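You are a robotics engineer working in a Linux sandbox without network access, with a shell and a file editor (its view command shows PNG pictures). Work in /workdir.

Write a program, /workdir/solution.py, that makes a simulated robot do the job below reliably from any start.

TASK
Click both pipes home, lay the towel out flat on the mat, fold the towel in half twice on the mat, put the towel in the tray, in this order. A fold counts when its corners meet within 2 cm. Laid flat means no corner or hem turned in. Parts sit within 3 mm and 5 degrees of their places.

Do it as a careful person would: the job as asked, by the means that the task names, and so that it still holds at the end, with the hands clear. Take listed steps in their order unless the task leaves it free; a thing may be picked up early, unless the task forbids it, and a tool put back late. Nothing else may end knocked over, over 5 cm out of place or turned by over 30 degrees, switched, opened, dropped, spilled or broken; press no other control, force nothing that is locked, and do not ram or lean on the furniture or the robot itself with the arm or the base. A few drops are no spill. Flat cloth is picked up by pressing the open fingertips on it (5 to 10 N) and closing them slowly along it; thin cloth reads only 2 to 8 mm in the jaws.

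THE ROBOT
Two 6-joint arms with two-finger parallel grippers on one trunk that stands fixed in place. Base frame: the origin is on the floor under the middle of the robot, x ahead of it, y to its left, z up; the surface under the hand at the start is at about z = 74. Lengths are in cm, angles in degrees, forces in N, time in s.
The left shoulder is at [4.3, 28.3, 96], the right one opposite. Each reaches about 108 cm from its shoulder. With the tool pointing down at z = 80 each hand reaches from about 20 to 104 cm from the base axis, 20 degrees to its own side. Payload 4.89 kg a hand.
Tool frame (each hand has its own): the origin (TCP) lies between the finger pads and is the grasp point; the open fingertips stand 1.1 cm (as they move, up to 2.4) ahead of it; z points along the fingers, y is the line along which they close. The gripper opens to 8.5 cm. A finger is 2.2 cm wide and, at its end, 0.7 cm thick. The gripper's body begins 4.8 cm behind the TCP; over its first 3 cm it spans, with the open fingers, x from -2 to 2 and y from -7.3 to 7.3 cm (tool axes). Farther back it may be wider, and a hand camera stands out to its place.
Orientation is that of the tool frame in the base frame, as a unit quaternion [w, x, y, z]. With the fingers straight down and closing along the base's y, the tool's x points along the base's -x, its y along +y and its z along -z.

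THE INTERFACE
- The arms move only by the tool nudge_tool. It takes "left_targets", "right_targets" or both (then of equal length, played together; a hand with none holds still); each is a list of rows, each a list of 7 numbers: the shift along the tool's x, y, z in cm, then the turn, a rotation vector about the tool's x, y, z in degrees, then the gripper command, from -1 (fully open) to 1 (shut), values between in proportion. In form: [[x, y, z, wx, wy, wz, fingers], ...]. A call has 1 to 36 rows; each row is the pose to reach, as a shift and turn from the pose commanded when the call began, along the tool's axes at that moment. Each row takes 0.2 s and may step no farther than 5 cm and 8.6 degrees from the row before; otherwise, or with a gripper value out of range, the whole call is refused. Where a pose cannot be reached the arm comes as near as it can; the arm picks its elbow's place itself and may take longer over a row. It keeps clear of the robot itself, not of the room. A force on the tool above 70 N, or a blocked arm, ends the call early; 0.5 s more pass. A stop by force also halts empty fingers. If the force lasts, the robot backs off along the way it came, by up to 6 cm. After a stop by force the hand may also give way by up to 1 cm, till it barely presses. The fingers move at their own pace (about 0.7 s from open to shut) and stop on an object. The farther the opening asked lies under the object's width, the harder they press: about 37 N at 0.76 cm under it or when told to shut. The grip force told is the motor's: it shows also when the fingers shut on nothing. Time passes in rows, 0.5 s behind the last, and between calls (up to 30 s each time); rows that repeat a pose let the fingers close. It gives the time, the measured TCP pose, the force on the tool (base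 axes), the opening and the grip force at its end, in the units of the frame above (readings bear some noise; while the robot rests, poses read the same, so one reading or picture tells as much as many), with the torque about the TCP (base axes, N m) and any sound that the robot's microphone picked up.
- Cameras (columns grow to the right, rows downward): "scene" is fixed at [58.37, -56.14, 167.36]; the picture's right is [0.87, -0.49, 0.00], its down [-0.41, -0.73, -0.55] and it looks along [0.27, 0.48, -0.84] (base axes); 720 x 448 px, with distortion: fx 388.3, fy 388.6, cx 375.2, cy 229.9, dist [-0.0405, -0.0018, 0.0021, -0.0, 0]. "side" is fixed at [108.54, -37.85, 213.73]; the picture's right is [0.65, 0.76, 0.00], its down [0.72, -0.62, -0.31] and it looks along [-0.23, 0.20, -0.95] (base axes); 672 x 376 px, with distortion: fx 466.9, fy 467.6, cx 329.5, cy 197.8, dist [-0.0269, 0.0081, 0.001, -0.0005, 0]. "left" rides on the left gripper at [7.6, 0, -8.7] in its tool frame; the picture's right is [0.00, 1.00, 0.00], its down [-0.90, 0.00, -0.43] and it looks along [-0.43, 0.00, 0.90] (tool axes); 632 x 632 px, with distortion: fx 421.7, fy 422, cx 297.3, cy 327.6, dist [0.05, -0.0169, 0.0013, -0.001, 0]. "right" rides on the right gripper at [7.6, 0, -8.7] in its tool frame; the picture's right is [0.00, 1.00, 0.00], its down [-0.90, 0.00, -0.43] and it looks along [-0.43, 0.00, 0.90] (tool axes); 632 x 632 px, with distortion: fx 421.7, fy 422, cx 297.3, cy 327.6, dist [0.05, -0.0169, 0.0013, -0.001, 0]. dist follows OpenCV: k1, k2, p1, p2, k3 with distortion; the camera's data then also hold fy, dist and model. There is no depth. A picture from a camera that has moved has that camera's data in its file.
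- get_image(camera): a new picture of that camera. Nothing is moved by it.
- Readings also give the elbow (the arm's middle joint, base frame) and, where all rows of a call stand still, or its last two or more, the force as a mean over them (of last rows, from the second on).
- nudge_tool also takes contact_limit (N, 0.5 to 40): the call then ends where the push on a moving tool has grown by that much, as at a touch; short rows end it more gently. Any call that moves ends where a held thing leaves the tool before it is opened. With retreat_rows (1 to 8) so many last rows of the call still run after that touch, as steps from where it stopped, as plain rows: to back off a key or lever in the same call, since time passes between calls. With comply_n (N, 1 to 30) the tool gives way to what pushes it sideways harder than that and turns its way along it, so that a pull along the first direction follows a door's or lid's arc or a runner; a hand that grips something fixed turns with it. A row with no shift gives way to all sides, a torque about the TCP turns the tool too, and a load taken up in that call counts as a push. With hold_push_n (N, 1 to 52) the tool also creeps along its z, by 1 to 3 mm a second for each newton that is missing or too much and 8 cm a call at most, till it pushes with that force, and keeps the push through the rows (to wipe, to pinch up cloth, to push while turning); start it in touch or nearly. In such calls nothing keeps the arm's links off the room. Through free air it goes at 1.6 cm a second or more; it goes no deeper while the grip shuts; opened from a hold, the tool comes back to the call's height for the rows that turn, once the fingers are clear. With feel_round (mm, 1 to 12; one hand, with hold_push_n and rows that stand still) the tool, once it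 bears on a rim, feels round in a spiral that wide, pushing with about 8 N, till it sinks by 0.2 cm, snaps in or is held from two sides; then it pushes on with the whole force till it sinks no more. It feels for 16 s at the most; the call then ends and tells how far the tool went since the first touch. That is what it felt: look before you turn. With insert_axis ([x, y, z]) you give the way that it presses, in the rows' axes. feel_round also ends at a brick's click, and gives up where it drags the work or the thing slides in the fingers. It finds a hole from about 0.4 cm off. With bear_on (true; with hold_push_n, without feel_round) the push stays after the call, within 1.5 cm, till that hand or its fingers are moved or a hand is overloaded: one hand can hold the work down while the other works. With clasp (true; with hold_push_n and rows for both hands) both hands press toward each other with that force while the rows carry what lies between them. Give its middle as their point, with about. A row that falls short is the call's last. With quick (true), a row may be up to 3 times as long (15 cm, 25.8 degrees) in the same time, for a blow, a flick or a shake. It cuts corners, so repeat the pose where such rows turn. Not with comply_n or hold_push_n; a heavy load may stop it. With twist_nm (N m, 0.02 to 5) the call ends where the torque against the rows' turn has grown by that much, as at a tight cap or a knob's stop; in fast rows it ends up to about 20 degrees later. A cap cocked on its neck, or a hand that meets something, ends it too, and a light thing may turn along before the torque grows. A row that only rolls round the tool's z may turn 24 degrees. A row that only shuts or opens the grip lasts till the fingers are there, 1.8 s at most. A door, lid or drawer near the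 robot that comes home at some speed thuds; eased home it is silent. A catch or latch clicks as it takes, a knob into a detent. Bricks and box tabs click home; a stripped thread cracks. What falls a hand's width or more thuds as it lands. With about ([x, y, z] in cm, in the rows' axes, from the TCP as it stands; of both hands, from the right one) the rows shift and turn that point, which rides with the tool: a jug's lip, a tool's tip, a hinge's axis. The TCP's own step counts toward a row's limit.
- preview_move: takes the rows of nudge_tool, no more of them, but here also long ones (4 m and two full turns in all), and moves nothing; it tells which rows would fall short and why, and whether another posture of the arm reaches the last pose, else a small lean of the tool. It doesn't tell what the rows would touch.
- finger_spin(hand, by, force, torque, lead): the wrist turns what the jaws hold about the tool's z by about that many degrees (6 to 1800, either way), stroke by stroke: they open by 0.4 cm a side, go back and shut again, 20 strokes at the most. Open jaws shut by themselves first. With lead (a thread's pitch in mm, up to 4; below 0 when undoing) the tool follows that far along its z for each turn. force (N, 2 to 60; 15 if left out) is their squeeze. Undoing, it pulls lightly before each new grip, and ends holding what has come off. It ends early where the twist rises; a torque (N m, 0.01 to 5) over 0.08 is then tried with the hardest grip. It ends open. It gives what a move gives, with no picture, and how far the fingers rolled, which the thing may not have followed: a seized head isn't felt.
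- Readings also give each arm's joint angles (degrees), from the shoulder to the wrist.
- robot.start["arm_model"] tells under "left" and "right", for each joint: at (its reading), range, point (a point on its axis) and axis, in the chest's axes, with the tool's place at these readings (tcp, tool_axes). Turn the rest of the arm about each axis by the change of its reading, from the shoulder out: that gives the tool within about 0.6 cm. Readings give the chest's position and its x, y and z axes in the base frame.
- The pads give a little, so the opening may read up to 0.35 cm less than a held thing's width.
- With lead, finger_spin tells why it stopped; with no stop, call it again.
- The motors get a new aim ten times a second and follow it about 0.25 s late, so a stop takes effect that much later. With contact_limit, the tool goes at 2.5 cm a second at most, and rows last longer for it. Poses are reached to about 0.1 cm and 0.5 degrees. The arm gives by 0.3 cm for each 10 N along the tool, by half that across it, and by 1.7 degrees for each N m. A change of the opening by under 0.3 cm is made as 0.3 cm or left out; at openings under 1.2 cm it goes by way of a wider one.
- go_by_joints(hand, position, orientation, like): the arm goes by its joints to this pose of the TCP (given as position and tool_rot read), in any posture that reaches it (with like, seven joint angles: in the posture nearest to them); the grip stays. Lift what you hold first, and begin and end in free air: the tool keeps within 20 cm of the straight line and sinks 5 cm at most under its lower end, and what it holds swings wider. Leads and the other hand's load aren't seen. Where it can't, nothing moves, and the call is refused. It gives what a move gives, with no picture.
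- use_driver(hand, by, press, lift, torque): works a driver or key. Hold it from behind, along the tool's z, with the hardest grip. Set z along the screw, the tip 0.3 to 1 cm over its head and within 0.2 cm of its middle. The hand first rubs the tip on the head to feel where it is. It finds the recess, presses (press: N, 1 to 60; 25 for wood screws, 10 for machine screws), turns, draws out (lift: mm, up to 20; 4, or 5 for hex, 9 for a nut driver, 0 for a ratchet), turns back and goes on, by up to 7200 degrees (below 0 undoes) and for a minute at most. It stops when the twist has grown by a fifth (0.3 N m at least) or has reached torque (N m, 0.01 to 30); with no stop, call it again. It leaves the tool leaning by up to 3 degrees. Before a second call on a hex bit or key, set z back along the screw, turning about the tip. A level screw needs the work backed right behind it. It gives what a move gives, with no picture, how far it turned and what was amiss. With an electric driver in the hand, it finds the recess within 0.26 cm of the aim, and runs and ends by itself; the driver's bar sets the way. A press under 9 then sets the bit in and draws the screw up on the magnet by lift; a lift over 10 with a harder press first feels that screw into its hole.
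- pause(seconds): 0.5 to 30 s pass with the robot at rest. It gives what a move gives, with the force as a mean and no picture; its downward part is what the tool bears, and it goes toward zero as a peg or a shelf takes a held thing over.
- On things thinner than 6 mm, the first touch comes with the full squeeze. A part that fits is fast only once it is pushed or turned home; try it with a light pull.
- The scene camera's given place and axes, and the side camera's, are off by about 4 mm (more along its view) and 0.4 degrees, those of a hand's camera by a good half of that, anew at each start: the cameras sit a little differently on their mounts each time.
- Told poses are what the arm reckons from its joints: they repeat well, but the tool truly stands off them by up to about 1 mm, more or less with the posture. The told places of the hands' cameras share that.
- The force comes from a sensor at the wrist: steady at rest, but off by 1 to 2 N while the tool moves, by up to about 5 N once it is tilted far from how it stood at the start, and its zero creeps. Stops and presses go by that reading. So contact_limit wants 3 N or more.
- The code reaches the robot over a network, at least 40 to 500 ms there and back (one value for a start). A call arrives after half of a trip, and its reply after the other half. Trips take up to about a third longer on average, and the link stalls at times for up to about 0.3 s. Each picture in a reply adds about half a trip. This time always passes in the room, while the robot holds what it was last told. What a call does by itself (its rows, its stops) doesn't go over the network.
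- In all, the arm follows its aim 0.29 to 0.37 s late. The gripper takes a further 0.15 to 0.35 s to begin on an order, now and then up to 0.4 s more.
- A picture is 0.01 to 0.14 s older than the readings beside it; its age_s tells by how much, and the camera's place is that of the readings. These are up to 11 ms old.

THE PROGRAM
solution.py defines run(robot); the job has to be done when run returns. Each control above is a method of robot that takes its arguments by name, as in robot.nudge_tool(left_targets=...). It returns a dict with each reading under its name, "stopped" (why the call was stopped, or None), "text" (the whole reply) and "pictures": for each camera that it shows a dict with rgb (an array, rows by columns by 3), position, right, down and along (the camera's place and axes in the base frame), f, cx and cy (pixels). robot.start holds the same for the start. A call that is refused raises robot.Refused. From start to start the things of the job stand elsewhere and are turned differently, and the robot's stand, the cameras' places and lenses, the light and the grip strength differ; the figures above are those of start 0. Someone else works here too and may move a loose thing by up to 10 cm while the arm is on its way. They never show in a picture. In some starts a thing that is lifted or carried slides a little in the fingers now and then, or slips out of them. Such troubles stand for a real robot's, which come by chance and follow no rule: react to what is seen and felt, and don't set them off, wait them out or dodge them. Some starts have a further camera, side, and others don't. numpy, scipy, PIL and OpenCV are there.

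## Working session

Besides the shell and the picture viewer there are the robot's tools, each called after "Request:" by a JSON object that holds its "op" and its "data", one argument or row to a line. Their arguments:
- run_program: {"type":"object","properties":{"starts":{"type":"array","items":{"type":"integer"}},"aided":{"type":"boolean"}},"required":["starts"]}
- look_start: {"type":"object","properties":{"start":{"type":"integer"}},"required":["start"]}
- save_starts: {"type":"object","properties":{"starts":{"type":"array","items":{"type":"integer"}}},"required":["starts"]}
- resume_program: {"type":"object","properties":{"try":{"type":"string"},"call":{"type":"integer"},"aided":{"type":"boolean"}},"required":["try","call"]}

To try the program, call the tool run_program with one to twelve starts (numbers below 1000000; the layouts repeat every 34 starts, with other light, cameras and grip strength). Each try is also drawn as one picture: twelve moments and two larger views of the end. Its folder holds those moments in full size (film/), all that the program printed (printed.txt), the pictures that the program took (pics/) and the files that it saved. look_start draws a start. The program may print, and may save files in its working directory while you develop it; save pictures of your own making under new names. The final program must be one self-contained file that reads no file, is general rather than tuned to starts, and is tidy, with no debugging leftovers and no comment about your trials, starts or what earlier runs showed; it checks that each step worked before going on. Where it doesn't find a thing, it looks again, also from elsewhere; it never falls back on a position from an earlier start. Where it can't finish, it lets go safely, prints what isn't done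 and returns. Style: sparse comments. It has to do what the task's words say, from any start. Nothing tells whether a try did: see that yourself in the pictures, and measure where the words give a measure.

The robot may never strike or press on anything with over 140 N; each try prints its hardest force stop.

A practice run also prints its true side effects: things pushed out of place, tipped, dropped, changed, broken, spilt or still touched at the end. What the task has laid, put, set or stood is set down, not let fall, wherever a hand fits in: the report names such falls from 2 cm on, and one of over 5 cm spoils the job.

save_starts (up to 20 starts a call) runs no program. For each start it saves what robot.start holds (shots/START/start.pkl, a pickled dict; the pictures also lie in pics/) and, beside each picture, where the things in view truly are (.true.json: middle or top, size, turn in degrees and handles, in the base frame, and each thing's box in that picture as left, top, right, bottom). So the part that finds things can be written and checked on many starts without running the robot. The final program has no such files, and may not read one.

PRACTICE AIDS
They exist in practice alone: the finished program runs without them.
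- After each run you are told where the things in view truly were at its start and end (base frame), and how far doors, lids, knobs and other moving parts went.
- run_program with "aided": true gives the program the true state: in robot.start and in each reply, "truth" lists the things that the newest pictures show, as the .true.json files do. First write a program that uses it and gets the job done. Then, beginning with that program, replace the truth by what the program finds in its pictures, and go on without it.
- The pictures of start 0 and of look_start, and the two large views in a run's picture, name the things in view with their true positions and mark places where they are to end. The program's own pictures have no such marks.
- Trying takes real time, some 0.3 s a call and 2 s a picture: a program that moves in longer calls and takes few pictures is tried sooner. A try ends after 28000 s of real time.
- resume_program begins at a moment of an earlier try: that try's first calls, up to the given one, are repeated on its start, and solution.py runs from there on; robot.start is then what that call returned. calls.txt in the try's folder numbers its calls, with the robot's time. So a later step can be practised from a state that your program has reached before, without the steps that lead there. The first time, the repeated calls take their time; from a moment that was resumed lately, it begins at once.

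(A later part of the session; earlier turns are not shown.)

```bash
cd /workdir && ls src dev && wc -l src/*.py && cat src/a_motion.py
```

```text
dev:
at.py
b.sh
crop.py
dog.py
e1.py
e10.py
e11.py
e12.py
e13.py
e14.py
e15.py
e16.py
e17.py
e18.py
e19.py
e2.py
e20.py
e21.py
e22.py
e3.py
e4.py
e5.py
e6.py
e7.py
e8.py
e9.py
geo.py
hook.py
l.sh
last.sh
lib0.py
lib1.py
lib2.py
m.png
m2.png
mk.sh
mock.py
mont.py
none.py
off.py
pk.py
r_full.py
r_pipes.py
r_towel.py
s.py
summ.py
v.sh
variant
which.py
x.sh
x1.py
x_common.py

src:
a_motion.py
b_vision.py
c_pipes.py
d_shape.py
e_towel.py
f_main.py
  207 src/a_motion.py
  238 src/b_vision.py
  155 src/c_pipes.py
  145 src/d_shape.py
  458 src/e_towel.py
   21 src/f_main.py
 1224 total
"""Click two pipes into a tray, lay out a towel, fold it twice and put it in the tray. Lengths in cm."""
from itertools import combinations

import cv2
import numpy as np
from scipy.ndimage import gaussian_filter1d, maximum_filter1d, minimum_filter1d
from scipy.optimize import least_squares
from scipy.spatial.transform import Rotation

HANDS = ('left', 'right')
SIDE = {'left': 1, 'right': -1}
OTHER = {'left': 'right', 'right': 'left'}
UP = np.array([0., 0., 1.])
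TIP = 2.4
WIDE = 8.5

TABLE = 74.0
MAT = TABLE + .3
TRAY_FLOOR, TRAY_RIM = TABLE + .4, TABLE + 2.8
PIPE_RADIUS, PIPE_BORE, PIPE_LENGTH, PIPE_TOP = 1.1, .85, 4., TABLE + 4.6
SOCKET_RADIUS, SOCKET_TOP, SOCKET_SPACING = 1.4, TABLE + 2.1, 10.
SOCKETS_TO_BASIN = 13.9
TOWEL, MAT_SIZE = 29., 39.


class GiveUp(Exception):
    pass


# ---------------------------------------------------------------- geometry

def length(v):
    return float(np.linalg.norm(v))


def unit(v):
    return np.asarray(v, float) / max(length(v), 1e-9)


def heading(degrees):
    return np.array([np.cos(np.radians(degrees)), np.sin(np.radians(degrees))])


def angle_of(v):
    return float(np.degrees(np.arctan2(v[1], v[0])))


def wrap(degrees, period=360):
    return (degrees + period / 2) % period - period / 2


def left_of(v):
    return np.array([-v[1], v[0]])


def at_height(xy, z):
    return np.array([xy[0], xy[1], z], float)


class Pose:
    """Where the shut fingertips would be, how the tool is turned, and the opening."""

    def __init__(self, tip, turn, gap):
        self.tip, self.turn, self.gap = np.array(tip, float), turn, float(gap)

    @staticmethod
    def down(tip, yaw=0., pitch=0., gap=WIDE):
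        return Pose(tip, Rotation.from_euler('yz', [180 - pitch, yaw], degrees=True), gap)

    @staticmethod
    def read(reply, hand):
        w, x, y, z = reply[hand + '_tool_rot']
        turn = Rotation.from_quat([x, y, z, w])
        return Pose(reply[hand + '_position'] + turn.apply([0, 0, TIP]), turn, reply[hand + '_width'])

    def but(self, shift=(0, 0, 0), lean=(0, 0), tip=None, gap=None):
        """The same pose shifted, or with the fingers pointing `lean` degrees along a level direction."""
        tilt = Rotation.from_rotvec([lean[1], -lean[0], 0], degrees=True)
        tip = self.tip if tip is None else np.array(tip, float)
        return Pose(tip + shift, tilt * self.turn, self.gap if gap is None else gap)

    def raised(self, by):
        return self.but(shift=(0, 0, by))

    def towards(self, other, share):
        turn = Rotation.from_rotvec((other.turn * self.turn.inv()).as_rotvec() * share) * self.turn
        return Pose(self.tip + (other.tip - self.tip) * share, turn, self.gap + (other.gap - self.gap) * share)

    @property
    def along(self):
        return self.turn.apply([0, 0, 1])

    @property
    def tcp(self):
        return self.tip - TIP * self.along


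def each(poses, **changes):
    return {hand: pose.but(**changes) for hand, pose in poses.items()}


def arm_base(hand):
    return np.array([6., 42. * SIDE[hand], 96.])


def spare_reach(hand, pose):
    """How much farther the arm could stretch at this pose."""
    wrist = pose.tcp - 24.2 * pose.along - arm_base(hand)
    offset = 13.4 * SIDE[hand]
    swing = np.degrees(np.arcsin(np.clip(offset / length(wrist[:2]), -1, 1)))
    across = np.cross(UP, at_height(heading(angle_of(wrist) + swing), 0))
    return 81.7 - length(wrist + offset * across - 10 * unit(np.cross(pose.along, across)))


def in_reach(hand, pose):
    """The pose, with the fingers pointing outward as far as the reach calls for."""
    outward = unit(pose.tip[:2] - arm_base(hand)[:2])
    options = [pose.but(lean=extra * outward) for extra in range(0, 50, 2)]
    return next((p for p in options if spare_reach(hand, p) >= 1.5), options[-1])


# ---------------------------------------------------------------- arms

class Arms:
    """Moves the hands through poses given in the base frame."""

    def __init__(self, robot):
        self.robot, self.reply = robot, robot.start
        self.pose = {hand: self.actual(hand) for hand in HANDS}
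        self.clicks = 0

    def actual(self, hand):
        return Pose.read(self.reply, hand)

    def width(self, hand):
        return self.reply[hand + '_width']

    def force(self, hand):
        return np.array(self.reply.get(hand + '_mean force', self.reply[hand + '_wrist_force']))

    def adopt(self, hand):
        self.pose[hand] = self.actual(hand).but(gap=self.pose[hand].gap)

    def play(self, rows, **options):
        """Sends one pose a row; tells whether the last one was reached without a stop."""
        for first in range(0, len(next(iter(rows.values()))), 36):
            part = {hand: poses[first:first + 36] for hand, poses in rows.items()}
            targets = {}
            for hand, poses in part.items():
                origin, back = self.pose[hand].tcp, self.pose[hand].turn.inv()
                targets[hand + '_targets'] = [
                    [*back.apply(p.tcp - origin).tolist(), *(back * p.turn).as_rotvec(degrees=True).tolist(),
                     float(np.clip(1 - 2 * p.gap / WIDE, -1, 1))] for p in poses]
            self.reply = self.robot.nudge_tool(**targets, **options)
            self.clicks += any(word in str(self.reply.get('heard')) for word in ('snap', 'click'))
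            arrived = not self.reply['stopped']
            for hand, poses in part.items():
                self.pose[hand] = poses[-1]
                miss = length(self.actual(hand).tip - poses[-1].tip)
                twist = np.degrees((self.actual(hand).turn * poses[-1].turn.inv()).magnitude())
                if 'hold_push_n' not in options and (miss > 1.5 or twist > 6):
                    arrived = False
                if not arrived or miss > .25 or 'hold_push_n' in options:
                    self.adopt(hand)
            if not arrived:
                return False
        return True

    def move(self, *goals, step=4.5, rows=1, rest=1, **options):
        """Goes straight through the goals, each a pose for one or both hands."""
        last = {hand: self.pose[hand] for hand in goals[0]}
        path = {hand: [] for hand in last}
        for goal in goals:
            count = rows
            for hand, pose in goal.items():
                turn = np.degrees((pose.turn * last[hand].turn.inv()).magnitude())
                count = max(count, length(pose.tip - last[hand].tip) / step, turn / 7.5)
            count = int(np.ceil(count - 1e-6))
            for hand, pose in goal.items():
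                path[hand] += [last[hand].towards(pose, (i + 1) / count) for i in range(count)]
            last = goal
        return self.play({hand: poses + poses[-1:] * rest for hand, poses in path.items()}, **options)

    def go(self, hand, *way, **options):
        return self.move(*[{hand: pose} for pose in way], **options)

    def settle(self, hand, *way, **options):
        """Goes there and takes out what is left of the error."""
        self.go(hand, *way, **options)
        if length(self.actual(hand).tip - way[-1].tip) > .08:
            self.adopt(hand)
            self.go(hand, way[-1])

    def downward(self, hands):
        return np.mean([self.pose[hand].turn.inv().apply(-UP) for hand in hands], 0).tolist()

    def push(self, hands, newtons, rows=3, **options):
        here = {hand: self.pose[hand] for hand in hands}
        self.move(here, rows=rows, rest=0, hold_push_n=newtons, insert_axis=self.downward(hands), **options)

    def lift_clear(self, height):
        low = [hand for hand in HANDS if self.pose[hand].tip[2] < height - 1]
        if low:
            self.move({h: in_reach(h, self.pose[h].raised(height - self.pose[h].tip[2])) for h in low}, rest=0)


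PARK = {hand: Pose.down((64, 38 * SIDE[hand], 98)) for hand in HANDS}
```

```bash
cd /workdir && cat src/b_vision.py src/c_pipes.py
```

```text
# ---------------------------------------------------------------- pictures

# Colours as log(R/G), log(B/G), less the same for the mat.
TINTS = {'mat': (0, 0), 'white': (.38, .16), 'blue': (.2, .42), 'table': (.62, -.08), 'orange': (1.1, -.75)}


def tint_of(rgb):
    smooth = cv2.GaussianBlur(rgb.astype(np.float32), (0, 0), .9) + 1
    return np.log(smooth[..., ::2] / smooth[..., 1:2]), smooth[..., 1]


def mat_colour(rgb):
    """The tint and brightness of the greenest large area, or None."""
    tint, light = tint_of(rgb[:rgb.shape[0] * 6 // 10])
    pale = tint[..., 0] + .5 * tint[..., 1]
    lit = light > 35
    if lit.mean() < .3:
        return None
    green = lit & (np.abs(pale - np.percentile(pale[lit], 6)) < .1)
    if green.mean() < .08 or np.median(pale[green]) > -.2:
        return None
    return np.median(tint[green], 0), float(np.median(light[green]))


def outlines(mask, least):
    found = cv2.findContours(mask.astype(np.uint8), cv2.RETR_EXTERNAL, cv2.CHAIN_APPROX_NONE)[0]
    return [c[:, 0].astype(float) for c in found if cv2.contourArea(c) >= least]


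def opened(mask, size):
    kernel = cv2.getStructuringElement(cv2.MORPH_ELLIPSE, (size, size))
    return cv2.morphologyEx(mask.astype(np.uint8), cv2.MORPH_OPEN, kernel) > 0


def cylinder(start, end, radius):
    axis = unit(end - start)
    first = unit(np.cross(axis, (.6, .8, .1)))
    ring = radius * np.array([np.cos(a) * first + np.sin(a) * np.cross(axis, first) for a in np.arange(0, 6.28, .2)])
    return np.vstack([start + ring, end + ring])


def basin_of(sockets):
    """The middle and heading of the tray's basin, from the places of its two sockets."""
    for first, second in combinations(sockets, 2):
        if abs(length(first - second) - SOCKET_SPACING) < 1:
            ahead = left_of(unit(first - second))
            ahead *= np.sign(ahead[0])
            return (first + second) / 2 - SOCKETS_TO_BASIN * ahead, angle_of(ahead)


class View:
    """A hand camera's picture with its colours sorted, and the way between pixels and places."""

    def __init__(self, picture, hand_pose, colour, mount):
        self.hand = hand_pose
        self.lens = np.array([[picture['f'], 0, picture['cx']], [0, picture.get('fy', picture['f']), picture['cy']], [0, 0, 1.]])
        self.bend = np.array(picture.get('dist', [0] * 5), float)
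        self.told = np.array(picture['position'], float), np.array([picture[k] for k in ('right', 'down', 'along')], float).T
        self.position, self.axes = self.mounted(mount)
        tint, light = tint_of(picture['rgb'])
        self.tint, self.light = tint - colour[0], light / colour[1]
        nearest = np.argmin([np.sum((self.tint - t) ** 2, -1) for t in TINTS.values()], 0)
        self.shows = {name: (nearest == i) & (self.light > .12) for i, name in enumerate(TINTS)}
        self.hidden = self.fingers()

    def mounted(self, mount):
        position, axes = self.told
        return position + axes @ mount[:3], axes @ Rotation.from_rotvec(mount[3:], degrees=True).as_matrix()

    def fingers(self):
        inner = self.hand.gap / 2 - .15
        reach = 1.2 + 1.3 * np.sqrt(max(1 - (self.hand.gap / WIDE) ** 2, 0))
        mask = np.zeros(self.light.shape, np.uint8)
        for side in (1, -1):
            shape = [(x, side * y, z) for x in (-1.2, 1.2) for y, z in ((inner, reach), (inner + 1.1, reach), (inner, -4))]
            shape += [(x, side * (inner + 3.6), -3) for x in (-2, 2)]
            mask |= self.silhouette(self.hand.tcp + self.hand.turn.apply(shape))
        mask[-8:] = 1
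        return mask > 0

    def pixels(self, points):
        local = (np.reshape(points, (-1, 3)) - self.position) @ self.axes
        local[:, 2] = np.maximum(local[:, 2], .5 * np.hypot(local[:, 0], local[:, 1]))
        return cv2.projectPoints(local, np.zeros(3), np.zeros(3), self.lens, self.bend)[0].reshape(-1, 2)

    def rays(self, pixels):
        flat = cv2.undistortPoints(np.array(pixels, float).reshape(-1, 1, 2), self.lens, self.bend).reshape(-1, 2)
        return np.column_stack([flat, np.ones(len(flat))])

    def places(self, pixels, z, mount=None):
        position, axes = (self.position, self.axes) if mount is None else self.mounted(mount)
        rays = self.rays(pixels) @ axes.T
        return position[:2] + rays[:, :2] * ((z - position[2]) / np.minimum(rays[:, 2:], -.05))

    def silhouette(self, points):
        hull = cv2.convexHull(np.round(self.pixels(points) * 16).astype(np.int32))
        return cv2.fillConvexPoly(np.zeros(self.light.shape, np.uint8), hull, 1, shift=4) > 0

    def sample(self, image, points):
        """The image's values at these places; nan where they are out of sight."""
        column, row = np.round(self.pixels(points)).astype(int).T
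        inside = (column >= 0) & (column < image.shape[1]) & (row >= 0) & (row < image.shape[0])
        column, row = column * inside, row * inside
        return np.where(inside & ~self.hidden[row, column], image[row, column], np.nan)

    def cut_off(self, outline):
        """Which points of an outline lie at the picture's border or at the fingers."""
        blind = np.pad(self.hidden[1:-1, 1:-1], 1, constant_values=True).astype(np.uint8)
        column, row = outline.astype(int).T
        return cv2.dilate(blind, np.ones((7, 7), np.uint8))[row, column] > 0

    def from_above(self, image, middle, half, z, cell):
        """The image as it lies on a level square; rows run along x and columns along y."""
        steps = np.arange(-half, half + cell / 2, cell)
        x, y = np.meshgrid(middle[0] + steps, middle[1] + steps, indexing='ij')
        where = self.pixels(np.stack([x, y, np.full_like(x, z)], -1)).reshape(*x.shape, 2).astype(np.float32)
        return cv2.remap(image.astype(np.float32), where, None, cv2.INTER_LINEAR)

    def black(self):
        small = cv2.resize(self.light, None, fx=.25, fy=.25, interpolation=cv2.INTER_AREA)
        ground = cv2.morphologyEx(small, cv2.MORPH_CLOSE, cv2.getStructuringElement(cv2.MORPH_ELLIPSE, (41, 41)))
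        return (self.light < .4 * cv2.resize(ground, self.light.shape[::-1])) & ~self.shows['orange']

    def sockets(self):
        """The middles of the empty sockets: black upright rings on the white tray."""
        found = []
        for outline in outlines(opened(self.black() & ~self.hidden, 3), 120):
            if self.cut_off(outline).mean() > .1:
                continue
            rim = self.places(outline, SOCKET_TOP)
            away = unit(rim.mean(0) - self.position[:2])
            middle = rim.mean(0) + away * (np.max((rim - rim.mean(0)) @ away) - SOCKET_RADIUS)
            for _ in range(3):
                far = rim[(rim - middle) @ away > -.2]
                if len(far) >= 12:
                    middle = least_squares(lambda c: np.linalg.norm(far - c[:2], axis=1) - c[2], [*middle, SOCKET_RADIUS],
                                           loss='soft_l1', f_scale=.05).x[:2]
            model = self.silhouette(cylinder(at_height(middle, TRAY_FLOOR), at_height(middle, SOCKET_TOP), SOCKET_RADIUS))
            blob = cv2.fillConvexPoly(np.zeros(model.shape, np.uint8), cv2.convexHull(outline.astype(np.int32)), 1) > 0
            if ((model & blob).sum() > .75 * (model | blob).sum() and self.shows['orange'][model].mean() < .05
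                    and self.share(self.shows['white'], middle, 2.3, TRAY_FLOOR + .4) > .4):
                found.append(middle)
        return found

    def rim(self, near, z):
        """The best match near a place for a pipe's two concentric edges, and how much of them shows."""
        cell, half, search = .04, 3.2, 45
        shades = np.dstack([np.log(self.light), self.tint])
        patch = cv2.GaussianBlur(self.from_above(shades, near, half, z, cell), (0, 0), 1.2)
        slope_x, slope_y = np.gradient(patch, axis=(0, 1))
        score, centre = 0, len(patch) // 2
        directions = [heading(a) for a in range(0, 360, 8)]
        for x, y in directions:
            edge = np.linalg.norm(slope_x * x + slope_y * y, axis=-1) - np.linalg.norm(slope_x * y - slope_y * x, axis=-1)
            edge = np.tanh(np.maximum(edge, 0) / .05)
            for radius in (PIPE_BORE, PIPE_RADIUS):
                i, j = centre + round(radius * x / cell), centre + round(radius * y / cell)
                score = score + edge[i - search:i + search + 1, j - search:j + search + 1]
        score = cv2.GaussianBlur(score, (0, 0), 1) / (2 * len(directions))
        best = np.array(np.unravel_index(score.argmax(), score.shape))
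        return near + (best - search) * cell, float(score.max())

    def orange_blobs(self):
        return outlines(opened(self.shows['orange'] & ~self.hidden, 5), 80)

    def pipes(self):
        """The middles of the upright pipes."""
        found = []
        for outline in self.orange_blobs():
            middle, match = self.rim(self.places(outline.mean(0), PIPE_TOP - .3)[0], PIPE_TOP)
            body = self.silhouette(cylinder(at_height(middle, PIPE_TOP - 2), at_height(middle, PIPE_TOP), PIPE_RADIUS))
            if (match > .72 and body.any() and self.shows['orange'][body].mean() > .15 and self.hidden[body].mean() < .2
                    and all(length(middle - other) > 1.5 for other in found)):
                found.append(middle)
        return found

    def in_socket(self, pipe):
        return self.share(self.shows['white'], pipe, 2.3, TRAY_FLOOR + .4) > .4

    def basin(self):
        return basin_of([pipe for pipe in self.pipes() if self.in_socket(pipe)])

    def cross(self, near, z):
        """The middle and heading of the blue cross on a quarter of the towel, and how much of it shows."""
        cell, half, arm = .1, 14., 62
        blueness = self.from_above(np.where(self.hidden, np.nan, self.tint[..., 1]), near, half, z, cell)
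        blueness = np.nan_to_num(blueness, nan=np.nanmedian(blueness))
        lines = np.float32(cv2.morphologyEx(blueness, cv2.MORPH_TOPHAT, np.ones((13, 13), np.uint8)) > .07)
        rough = cv2.dilate(lines, np.ones((5, 5), np.uint8))
        best = (0, near, 0, 0)
        for angle in range(-44, 46, 2):
            model = np.zeros((2 * arm + 1, 2 * arm + 1), np.float32)
            for way in (heading(angle), heading(angle + 90)):
                cv2.line(model, *[tuple(np.round(arm + end * way[::-1]).astype(int).tolist()) for end in (-arm, arm)], 1)
            shown, exact = (cv2.matchTemplate(image, model / model.sum(), cv2.TM_CCORR) for image in (rough, lines))
            score = shown + .3 * cv2.GaussianBlur(exact, (0, 0), 2)
            spot = np.unravel_index(score.argmax(), score.shape)
            if score[spot] > best[0]:
                best = (score[spot], near - half + (np.array(spot) + arm) * cell, angle, float(shown[spot]))
        return best[1:]

    def share(self, mask, middle, radius, z):
        """How much of a level circle shows in the mask."""
        ring = [at_height(middle + radius * heading(a), z) for a in range(0, 360, 10)]
        return float(np.mean(np.nan_to_num(self.sample(mask, ring))))


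class Eyes:
    def __init__(self, robot, arms):
        self.robot, self.arms = robot, arms
        self.colour = {}
        self.mount = {hand: np.zeros(6) for hand in HANDS}

    def look(self, hand):
        """A view from this hand; None as long as its camera hasn't seen the mat, which sets the colours."""
        picture = self.robot.get_image(camera=hand)['pictures'][hand]
        self.colour[hand] = self.colour.get(hand) or mat_colour(picture['rgb'])
        return self.colour[hand] and View(picture, self.arms.actual(hand), self.colour[hand], self.mount[hand])

    def calibrate(self, hand, views):
        """Finds how the camera sits on its mount, from the pipes and sockets in several views."""
        tracks = []
        for view in views:
            for z, found in ((SOCKET_TOP, view.sockets()), (PIPE_TOP, view.pipes())):
                for middle in found:
                    track = next((t for t in tracks if t['z'] == z and length(t['at'] - middle) < 1.2), None)
                    if track is None:
                        tracks.append(track := {'z': z, 'at': middle, 'seen': []})
                    track['seen'].append((view, view.pixels(at_height(middle, z))))
        tracks = [t for t in tracks if len(t['seen']) > 1]

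        def misfit(mount):
            places = [np.array([view.places(pixel, t['z'], mount)[0] for view, pixel in t['seen']]) for t in tracks]
            return np.concatenate([mount / .25] + [(p - p.mean(0)).ravel() / .04 for p in places])

        self.mount[hand] = least_squares(misfit, np.zeros(6), loss='soft_l1', f_scale=2).x


# ---------------------------------------------------------------- pipes

def nearest(places, to, within):
    best = min(places, key=lambda p: length(p - to), default=None)
    return best if best is not None and length(best - to) < within else None


class Worker:
    def __init__(self, arms, eyes):
        self.arms, self.eyes = arms, eyes

    def view_from(self, hand, pose):
        self.arms.go(hand, in_reach(hand, pose))
        return self.eyes.look(hand)


class PipeFitter(Worker):
    HAND = 'right'
    LOOKOUTS = [(74, -22, 104), (76, -42, 104), (76, 0, 106), (86, -30, 108), (64, -30, 106)]
    GRIP_HEIGHT = PIPE_TOP - 1.9
    GAP = 4.4

    def survey(self):
        """Empty sockets, loose pipes and pipes that stand in a socket."""
        self.arms.lift_clear(86)
        sockets, loose, placed = [], [], []
        for place in self.LOOKOUTS:
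            view = self.view_from(self.HAND, Pose.down(place))
            if not view:
                continue
            sockets += [s for s in view.sockets() if nearest(sockets, s, 3) is None]
            for pipe in view.pipes():
                if nearest(loose + placed, pipe, 2) is None:
                    (placed if view.in_socket(pipe) else loose).append(pipe)
            if len(sockets) + len(placed) >= 2 and len(loose) + len(placed) >= 2:
                break
        print('survey', np.round(sockets, 2).tolist(), np.round(loose, 2).tolist(), np.round(placed, 2).tolist())
        return sockets, loose, placed

    def calibrate(self, middle):
        spots = [(-45, 10), (0, 15), (45, 10)]
        views = [self.view_from(self.HAND, Pose.down(at_height(middle, PIPE_TOP + rise), yaw)) for yaw, rise in spots]
        self.eyes.calibrate(self.HAND, views)
        print('mount', np.round(self.eyes.mount[self.HAND], 2))

    def grip_pose(self, pipe):
        options = [Pose.down(at_height(pipe, self.GRIP_HEIGHT), 0, pitch, self.GAP) for pitch in range(0, 36, 3)]
        pose = next((p for p in options if spare_reach(self.HAND, p.raised(6)) > 1.5), options[-1])
        return pose.but(shift=at_height(.9 * pose.along[:2], 1.1 * length(pose.along[:2])))

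    def take(self, pipe):
        """Takes an upright pipe; gives the way from the fingertips to its top, or None."""
        arms, hand = self.arms, self.HAND
        way = [self.grip_pose(pipe).raised(10)]
        for _ in range(4):
            arms.go(hand, *way, self.grip_pose(pipe).raised(5))
            seen = nearest(self.eyes.look(hand).pipes(), pipe, 3)
            print(' pipe', np.round(pipe, 2), None if seen is None else np.round(seen, 2))
            if seen is None:
                return None
            moved, pipe, way = length(seen - pipe), seen, []
            if moved < .8:
                break
        grip = self.grip_pose(pipe)
        arms.settle(hand, grip.raised(3), grip, step=1.5)
        offset = at_height(pipe, PIPE_TOP) - arms.actual(hand).tip
        arms.go(hand, grip.but(gap=0), rest=2)
        arms.show('gripped')
        arms.go(hand, grip.but(gap=0).raised(2), grip.but(gap=0).raised(5.5), step=1.2)
        arms.show('lifted')
        if abs(arms.width(hand) - 2 * PIPE_RADIUS) > .4:
            arms.go(hand, arms.pose[hand].but(gap=self.GAP), rest=2)
            return None
        return offset * (1, 0, 1)

    def insert(self, socket, offset):
        """Carries the held pipe to the socket and presses it home; tells whether it clicked."""
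        arms, hand = self.arms, self.HAND
        held = arms.pose[hand]
        over = lambda place, rise: held.but(tip=at_height(place, PIPE_TOP + rise) - offset)
        for _ in range(4):
            arms.go(hand, over(socket + (3, 0), 5.5), step=2.5)
            seen = nearest(self.eyes.look(hand).sockets(), socket, 4)
            print(' socket', np.round(socket, 2), None if seen is None else np.round(seen, 2))
            if seen is None:
                return False
            moved, socket = length(seen - socket), seen
            if moved < .8:
                break
        arms.settle(hand, over(socket, 5), over(socket, 2.1), step=2)
        self.eyes.look(hand)
        arms.show('over')
        clicks = arms.clicks
        arms.go(hand, over(socket, -.6), step=.4, rest=0, contact_limit=5)
        arms.show('touch')
        if arms.actual(hand).tip[2] > over(socket, .6).tip[2]:
            arms.push([hand], 10, feel_round=5)
            arms.show('felt')
        for newtons in (15, 25, 35):
            if arms.clicks > clicks:
                break
            arms.push([hand], newtons, rows=5)
            arms.show('pushed')
        arms.go(hand, arms.pose[hand].but(gap=self.GAP), rest=2)
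        arms.go(hand, arms.pose[hand].raised(7), step=2)
        return arms.clicks > clicks

    def press_home(self, pipe):
        """Presses on a pipe that stands in its socket; tells whether it sits at its full depth."""
        arms, hand = self.arms, self.HAND
        top = Pose.down(at_height(pipe, PIPE_TOP), gap=0)
        arms.go(hand, top.raised(8).but(gap=self.GAP))
        pipe = nearest(self.eyes.look(hand).pipes(), pipe, 2)
        if pipe is None:
            return False
        top = top.but(tip=at_height(pipe, PIPE_TOP))
        arms.go(hand, top.raised(8), top.raised(3), rest=2)
        arms.go(hand, top.raised(-1), step=.4, rest=0, contact_limit=5)
        clicks = arms.clicks
        arms.push([hand], 35, rows=6)
        arms.show('pressed home')
        home = arms.clicks > clicks or arms.actual(hand).tip[2] < PIPE_TOP - .05
        arms.go(hand, arms.pose[hand].raised(7), step=2)
        return home

    def run(self):
        """Clicks both pipes home; gives the place of the tray's basin."""
        sockets, loose, placed = self.survey()
        if sockets:
            self.calibrate(np.mean(sockets + loose, 0))
        home = set()
        for _ in range(8):
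            basin = basin_of(sockets + placed)
            if basin is None:
                raise GiveUp('the sockets of the tray are not in sight')
            side = lambda place: bool((place - basin[0]) @ heading(basin[1] + 90) > 0)
            home &= {side(pipe) for pipe in placed}
            unsure = [pipe for pipe in placed if side(pipe) not in home]
            if len(home) == 2:
                return basin
            if unsure:
                place = unsure[0]
                clicked = self.press_home(place)
            elif sockets and loose:
                place = max(sockets, key=lambda socket: socket[1])
                offset = self.take(max(loose, key=lambda pipe: pipe[1]))
                clicked = offset is not None and self.insert(place, offset)
            else:
                raise GiveUp('no upright pipe is in sight')
            if clicked:
                home.add(side(place))
            sockets, loose, placed = self.survey()
        raise GiveUp('a pipe does not click home')
```

```bash
cd /workdir && cat src/d_shape.py src/f_main.py; cat dev/b.sh dev/hook.py dev/none.py dev/x.sh dev/x_common.py
```

```text
# ---------------------------------------------------------------- the towel's outline

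SPACING = .1


def fit_line(points):
    dx, dy, x, y = cv2.fitLine(np.float32(points), cv2.DIST_HUBER, .1, .01, .01).ravel().astype(float)
    return np.array([x, y]), np.array([dx, dy])


def crossing(first, second):
    (p, u), (q, v) = first, second
    return p + u * np.linalg.lstsq(np.column_stack([u, -v]), q - p, rcond=None)[0][0]


class Corner:
    """A right angle in the outline. edge[hand] leads to the corner that the other hand would take."""

    def __init__(self, index, at, edge):
        self.index, self.at, self.edge = index, at, edge
        self.run, self.blue, self.doubt = {}, {}, 0.


class Shape:
    """The towel's outline on a level plane, counter-clockwise."""

    def __init__(self, view, outline, z):
        self.view, self.z = view, z
        inside = cv2.drawContours(np.zeros(view.light.shape, np.uint8), [outline.astype(np.int32)], 0, 1, -1) > 0
        blueness = view.tint[..., 1]
        self.blue = inside & (blueness > np.median(blueness[inside]) + .04)
        ridges = cv2.morphologyEx(blueness, cv2.MORPH_TOPHAT, np.ones((21, 21), np.uint8))
        self.striped = float(opened(self.blue & (ridges > .06), 3)[inside].mean())
        self.white = float(view.shows['white'][inside].mean())
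        cut = view.cut_off(outline)
        points = view.places(gaussian_filter1d(outline, 1.2, axis=0, mode='wrap'), z)
        if cv2.contourArea(np.float32(points), oriented=True) < 0:
            points, cut = points[::-1], cut[::-1]
        along = np.concatenate([[0], np.cumsum(np.linalg.norm(np.diff(points, axis=0), axis=1))])
        steps = np.arange(0, along[-1], SPACING)
        self.points = np.column_stack([np.interp(steps, along, column) for column in points.T])
        self.cut = np.interp(steps, along, cut) > 0
        self.area = cv2.contourArea(np.float32(self.points))
        self.middle = (self.points.min(0) + self.points.max(0)) / 2
        self.whole = self.cut.mean() < .02

    def stretch(self, index, start, end):
        steps = np.arange(round(start / SPACING), round(end / SPACING), 1 if end > start else -1)
        return self.points[(index + steps) % len(self.points)]

    def corners(self):
        back, ahead = (np.roll(self.points, k, 0) - self.points for k in (18, -18))
        inner = np.degrees(np.arctan2(ahead[:, 0] * back[:, 1] - ahead[:, 1] * back[:, 0], np.sum(ahead * back, 1))) % 360
        sharpest = (inner == minimum_filter1d(inner, 31, mode='wrap')) & (inner < 125)
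        found = []
        for index in np.flatnonzero(sharpest & ~maximum_filter1d(self.cut, 31, mode='wrap')):
            lines = {hand: fit_line(self.stretch(index, .4 * SIDE[hand], 2.6 * SIDE[hand])) for hand in HANDS}
            at = crossing(*lines.values())
            edge = {hand: way * np.sign((point - at) @ way) for hand, (point, way) in lines.items()}
            if abs(edge['left'] @ edge['right']) > .42 or length(at - self.points[index]) > .55:
                continue
            found.append(self.describe(Corner(index, at, edge)))
        return found

    def blue_share(self, corner, hand, alongs, inwards):
        places = [at_height(corner.at + a * corner.edge[hand] + i * corner.edge[OTHER[hand]], self.z)
                  for a in alongs for i in inwards]
        return float(np.mean(np.nan_to_num(self.view.sample(self.blue, places))))

    def describe(self, corner):
        for hand, way in corner.edge.items():
            onward = self.stretch(corner.index, 0, TOWEL * SIDE[hand])
            bend = np.abs((onward[15:] - onward[:-15]) @ left_of(way)) > .6
            corner.run[hand] = SPACING * (15 + (np.argmax(bend) if bend.any() else len(bend)))
            corner.blue[hand] = self.blue_share(corner, hand, np.arange(1, 2.6, .2), (.15, .3)) > .25
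        patch = np.arange(1, 2.5, .15)
        corner.doubt = 25 * abs(corner.edge['left'] @ corner.edge['right']) + 30 * self.blue_share(corner, 'left', patch, patch)
        return corner

    def neighbours(self):
        """Pairs of corners that seem to share a hem, the likeliest first."""
        corners, ranked = self.corners(), []
        for left in corners:
            for right in corners:
                hem = (right.index - left.index) % len(self.points) * SPACING
                if length(left.at - right.at) < 9 or hem > 1.25 * TOWEL:
                    continue
                ways = np.diff(self.stretch(left.index, 1, hem - 1)[::10], axis=0)
                winding = sum(max(abs(wrap(angle_of(b) - angle_of(a))) - 8, 0) for a, b in zip(ways, ways[1:]))
                shown = sum(min(run, 6) for c in (left, right) for run in c.run.values())
                rank = (min(hem, 2 * TOWEL - hem) + shown - winding / 15 - left.doubt - right.doubt
                        - 12 * (left.blue['left'] != right.blue['right']))
                print('   pair', left.at.round(1), right.at.round(1), 'hem', round(hem), 'wind', round(winding), 'doubt', round(left.doubt), round(right.doubt), 'rank', round(rank))
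                ranked.append((rank, {'left': left, 'right': right}))
        return [pair for _, pair in sorted(ranked, key=lambda item: -item[0])]

    def quad(self):
        """The corners of the four-sided figure that fits best, counter-clockwise from the near left."""
        corners = cv2.boxPoints(cv2.minAreaRect(np.float32(self.points))).astype(float)
        corners = corners[np.argsort([wrap(angle_of(c - corners.mean(0)) - 270) for c in corners])]
        for _ in range(3):
            lines = []
            for start, end in zip(corners, np.roll(corners, -1, 0)):
                way, offsets = unit(end - start), self.points - start
                near = (np.abs(offsets @ left_of(way)) < 2.5) & (np.abs(offsets @ way / length(end - start) - .5) < .42)
                lines.append(fit_line(self.points[near]) if near.sum() > 20 else (start, way))
            corners = np.array([crossing(lines[i - 1], lines[i]) for i in range(4)])
        return corners

    def strays(self, quad):
        """How far the outline falls short of the figure, and how far it stands out of it."""
        figure = np.float32(quad)
        outside = max(-cv2.pointPolygonTest(figure, tuple(map(float, p)), True) for p in self.points[::3])
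        border = np.vstack([np.linspace(a, b, 30) for a, b in zip(quad, np.roll(quad, -1, 0))])
        short = max(-cv2.pointPolygonTest(np.float32(self.points), tuple(map(float, p)), True) for p in border)
        return short, outside


def sides_of(quad):
    return np.linalg.norm(np.roll(quad, -1, 0) - quad, axis=1)


def find_towel(view, z, basin):
    """The white thing with blue lines that lies within reach, outside the tray."""
    middle, angle = basin
    tray = [at_height(middle + along * heading(angle) + across * heading(angle + 90), level)
            for along in np.linspace(-11.7, 17.5, 8) for across in (-11.6, 11.6) for level in (TABLE, TRAY_RIM)]
    cloth = opened((view.shows['white'] | view.shows['blue']) & ~view.hidden & ~view.silhouette(tray), 5)
    found = []
    for outline in outlines(cv2.erode(cloth.astype(np.uint8), np.ones((3, 3), np.uint8)), 1500):
        shape = Shape(view, outline, z)
        print('   blob', np.round(shape.middle, 1), round(shape.area), round(shape.striped, 3), round(shape.white, 2), shape.whole)
        if shape.striped > .015 and shape.white > .7 and 20 < shape.area < 1.3 * TOWEL ** 2 and 55 < shape.middle[0] < 104:
            found.append(shape)
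    return max(found, key=lambda shape: shape.area ** .5 * shape.striped, default=None)


def find_mat(view):
    outline = max(outlines(opened(view.shows['mat'] & ~view.hidden, 7), 5000), key=len, default=None)
    if outline is not None:
        middle, size, _ = cv2.minAreaRect(np.float32(view.places(outline, MAT)))
        if min(size) > TOWEL + 4 and view.cut_off(outline).mean() < .15:
            return np.array(middle)


# ---------------------------------------------------------------- the job

def run(robot):
    arms = Arms(robot)
    eyes = Eyes(robot, arms)
    fitter, folder = PipeFitter(arms, eyes), Folder(arms, eyes)
    basin = None
    try:
        arms.lift_clear(100)
        arms.go('left', PARK['left'], rest=0)
        basin = fitter.run()
        folder.run(basin)
    except (GiveUp, robot.Refused) as reason:
        steps = {'click both pipes home': basin is not None, 'lay the towel out flat': folder.stage >= FLAT,
                 'fold it twice': folder.stage >= SQUARE, 'put it in the tray': False}
        say(f'Stopped: {reason}. Not done: {", ".join(step for step, done in steps.items() if not done)}.')
        if basin is not None:
            folder.put_down()
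    arms.lift_clear(95)
#!/bin/bash
cd /workdir; dev/mk.sh ${2:-2400} src/[a-y]_*.py dev/hook.py $1

def _show(s, tag=''):
    l = s.reply
    print(tag, 't', l['clock'], *[f"| {h[0]} {np.round(s.actual(h).tip,2).tolist()} F{l[h+'_wrist_force']} w{l[h+'_width']}" for h in HANDS if s.pose[h].tip[2] < 97], l.get('heard') or '', l.get('stopped') or '')
Arms.show = _show
_look = Eyes.look
_seen = {}
def _spy(self, hand):
    get = self.robot.get_image
    class R:
        def get_image(_, **k):
            r = get(**k); self.last = r; return r
    real, self.robot = self.robot, R()
    try: v = _look(self, hand)
    finally: self.robot = real
    out = []; n = {}
    for t in self.last.get('truth', []):
        n[t['name']] = n.get(t['name'], 0) + 1
        if t['name'] == 'towel':
            C = np.array(t['own_corners']); d = (t['own_corners'], 'top', t['top_z'], 'D', [round(length(C[i] - C[j]), 1) for i, j in ((0,1),(1,2),(2,3),(3,0),(0,2),(1,3))])
        else: d = (t.get('centre') or t.get('top'), t.get('tilt'), t.get('yaw'))
        key = (t['name'], str(d))
        if key not in _seen: out.append(f"{t['name']} {d}")
        _seen[key] = 1
    if out: print('      TRUTH', self.arms.reply['clock'], ' ; '.join(out))
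    return v
Eyes.look = _spy
_play = Arms.play
def _play2(self, rows, **o):
    ok = _play(self, rows, **o)
    if not ok and 'as much as was asked' not in str(self.reply['stopped']): print('   NOT ARRIVED', self.reply['clock'], self.reply['stopped'], {h: np.round(self.actual(h).tip - p[-1].tip, 1).tolist() for h, p in rows.items()})
    if not ok and not self.reply["stopped"]: print("   TEXT", self.reply["text"][:400].replace("\n", " | "))
    if self.reply.get('heard'): print('   HEARD', self.reply['clock'], self.reply['heard'])
    return ok
Arms.play = _play2

#!/bin/bash
cd /workdir; dev/mk.sh ${2:-1500} src/[a-y]_*.py dev/hook.py dev/x_common.py $1
def setup(robot, name=None):
    arms = Arms(robot); eyes = Eyes(robot, arms)
    for l in open(f'/workdir/runs/{name}/log.txt') if name else []:
        if l.startswith('mount'): eyes.mount['right'] = np.array(l.split('[')[1].split(']')[0].split(), float)
    f = Folder(arms, eyes); f.survey()
    f.survey()
    return arms, eyes, f
def variant():
    n = int(open('/workdir/dev/variant').read())
    open('/workdir/dev/variant', 'w').write(str(n + 1))
    return n


def fold2(f, q, depth, newtons, lean0, lean1, back, wipe, pitch=(25, 0), lift=(2.8, 3.5), z=2):
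    arms = f.arms; D = dict(zip(HANDS, depth))
    near, far = q[:2].mean(0), q[2:].mean(0)
    way, first, last = unit(far - near), angle_of(q[0] - q[1]) - 90, angle_of(q[3] - q[2]) - 90
    u = heading(first); G = {h: D[h] + .7 for h in HANDS}
    P = {h: p.but(shift=at_height((D[h] - G[h] / 2) * u, 0), gap=G[h]) for h, p in pair(near, MAT + .1, first, length(q[0] - q[1]) - 4.4, pitch, lean0).items()}
    f.approach(q, P); f.press(P, newtons)
    n = int(np.ceil((max(G.values()) - 1.25) / .35))
    def row(h, i):
        g = G[h] + (1.3 - G[h]) * i / n if i <= n else 0
        shut = G[h] - max(g, .6)
        return arms.pose[h].but(gap=g, shift=at_height(u / 2 * shut, 0), lean=(lean1 - lean0) * shut / (G[h] - .6) * u)
    arms.play({h: [row(h, i) for i in range(1, n + 4)] for h in P}, hold_push_n=newtons, insert_axis=arms.downward(P))
    arms.move({h: arms.pose[h].but(shift=at_height(lift[0] * way, lift[1]), gap=0) for h in P}, step=.9)
    for h in P: arms.adopt(h)
    arms.show('lifted'); f.eyes.look('right')
    span = (arms.pose['left'].tip - arms.pose['right'].tip)[:2] @ left_of(u); mid = (near + far) / 2; d = min(depth)
    def at(c, rise, angle, pit, lean, k, gap=0):
        return {h: p.but(shift=at_height(k * (D[h] - d) * way, -(D[h] - d) * (1 - abs(k)))) for h, p in pair(c, MAT + rise, angle, span, pit, lean, gap).items()}
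    L = length(far - near) / 2 - d; end = far - (d + back) * way
    f.carry(at(mid - .42 * L * way, .7 * L, first, pitch, 5, .6), at(mid + .1 * L * way, .86 * L, angle_of(way), (27, 5), 0, 0),
            at(mid + .55 * L * way, .66 * L, last, (28, 10), -4, -.6), at(end - 1.2 * way, 4.5, last, (28, 10), -6, -1), at(end, z, last, (28, 10), -6, -1), step=1.8)
    arms.move({h: p.but(gap=G[h], shift=at_height((G[h] / 2 - .3) * way, 0)) for h, p in arms.pose.items()}, rows=4, rest=2); f.eyes.look('right')
    if wipe:
        arms.move(reachable({h: p.but(shift=at_height(.5 * way, wipe - z)) for h, p in arms.pose.items()}),
                  reachable({h: p.but(shift=at_height((D[h] + .5) * way, wipe - z)) for h, p in arms.pose.items()}), step=.6, rest=0)
    arms.move(*[reachable(each(arms.pose, shift=at_height(a * way, r))) for a, r in ((.5, 2.5), (-2, 9))], step=1.5, rest=0)
    f.eyes.look('right')
```

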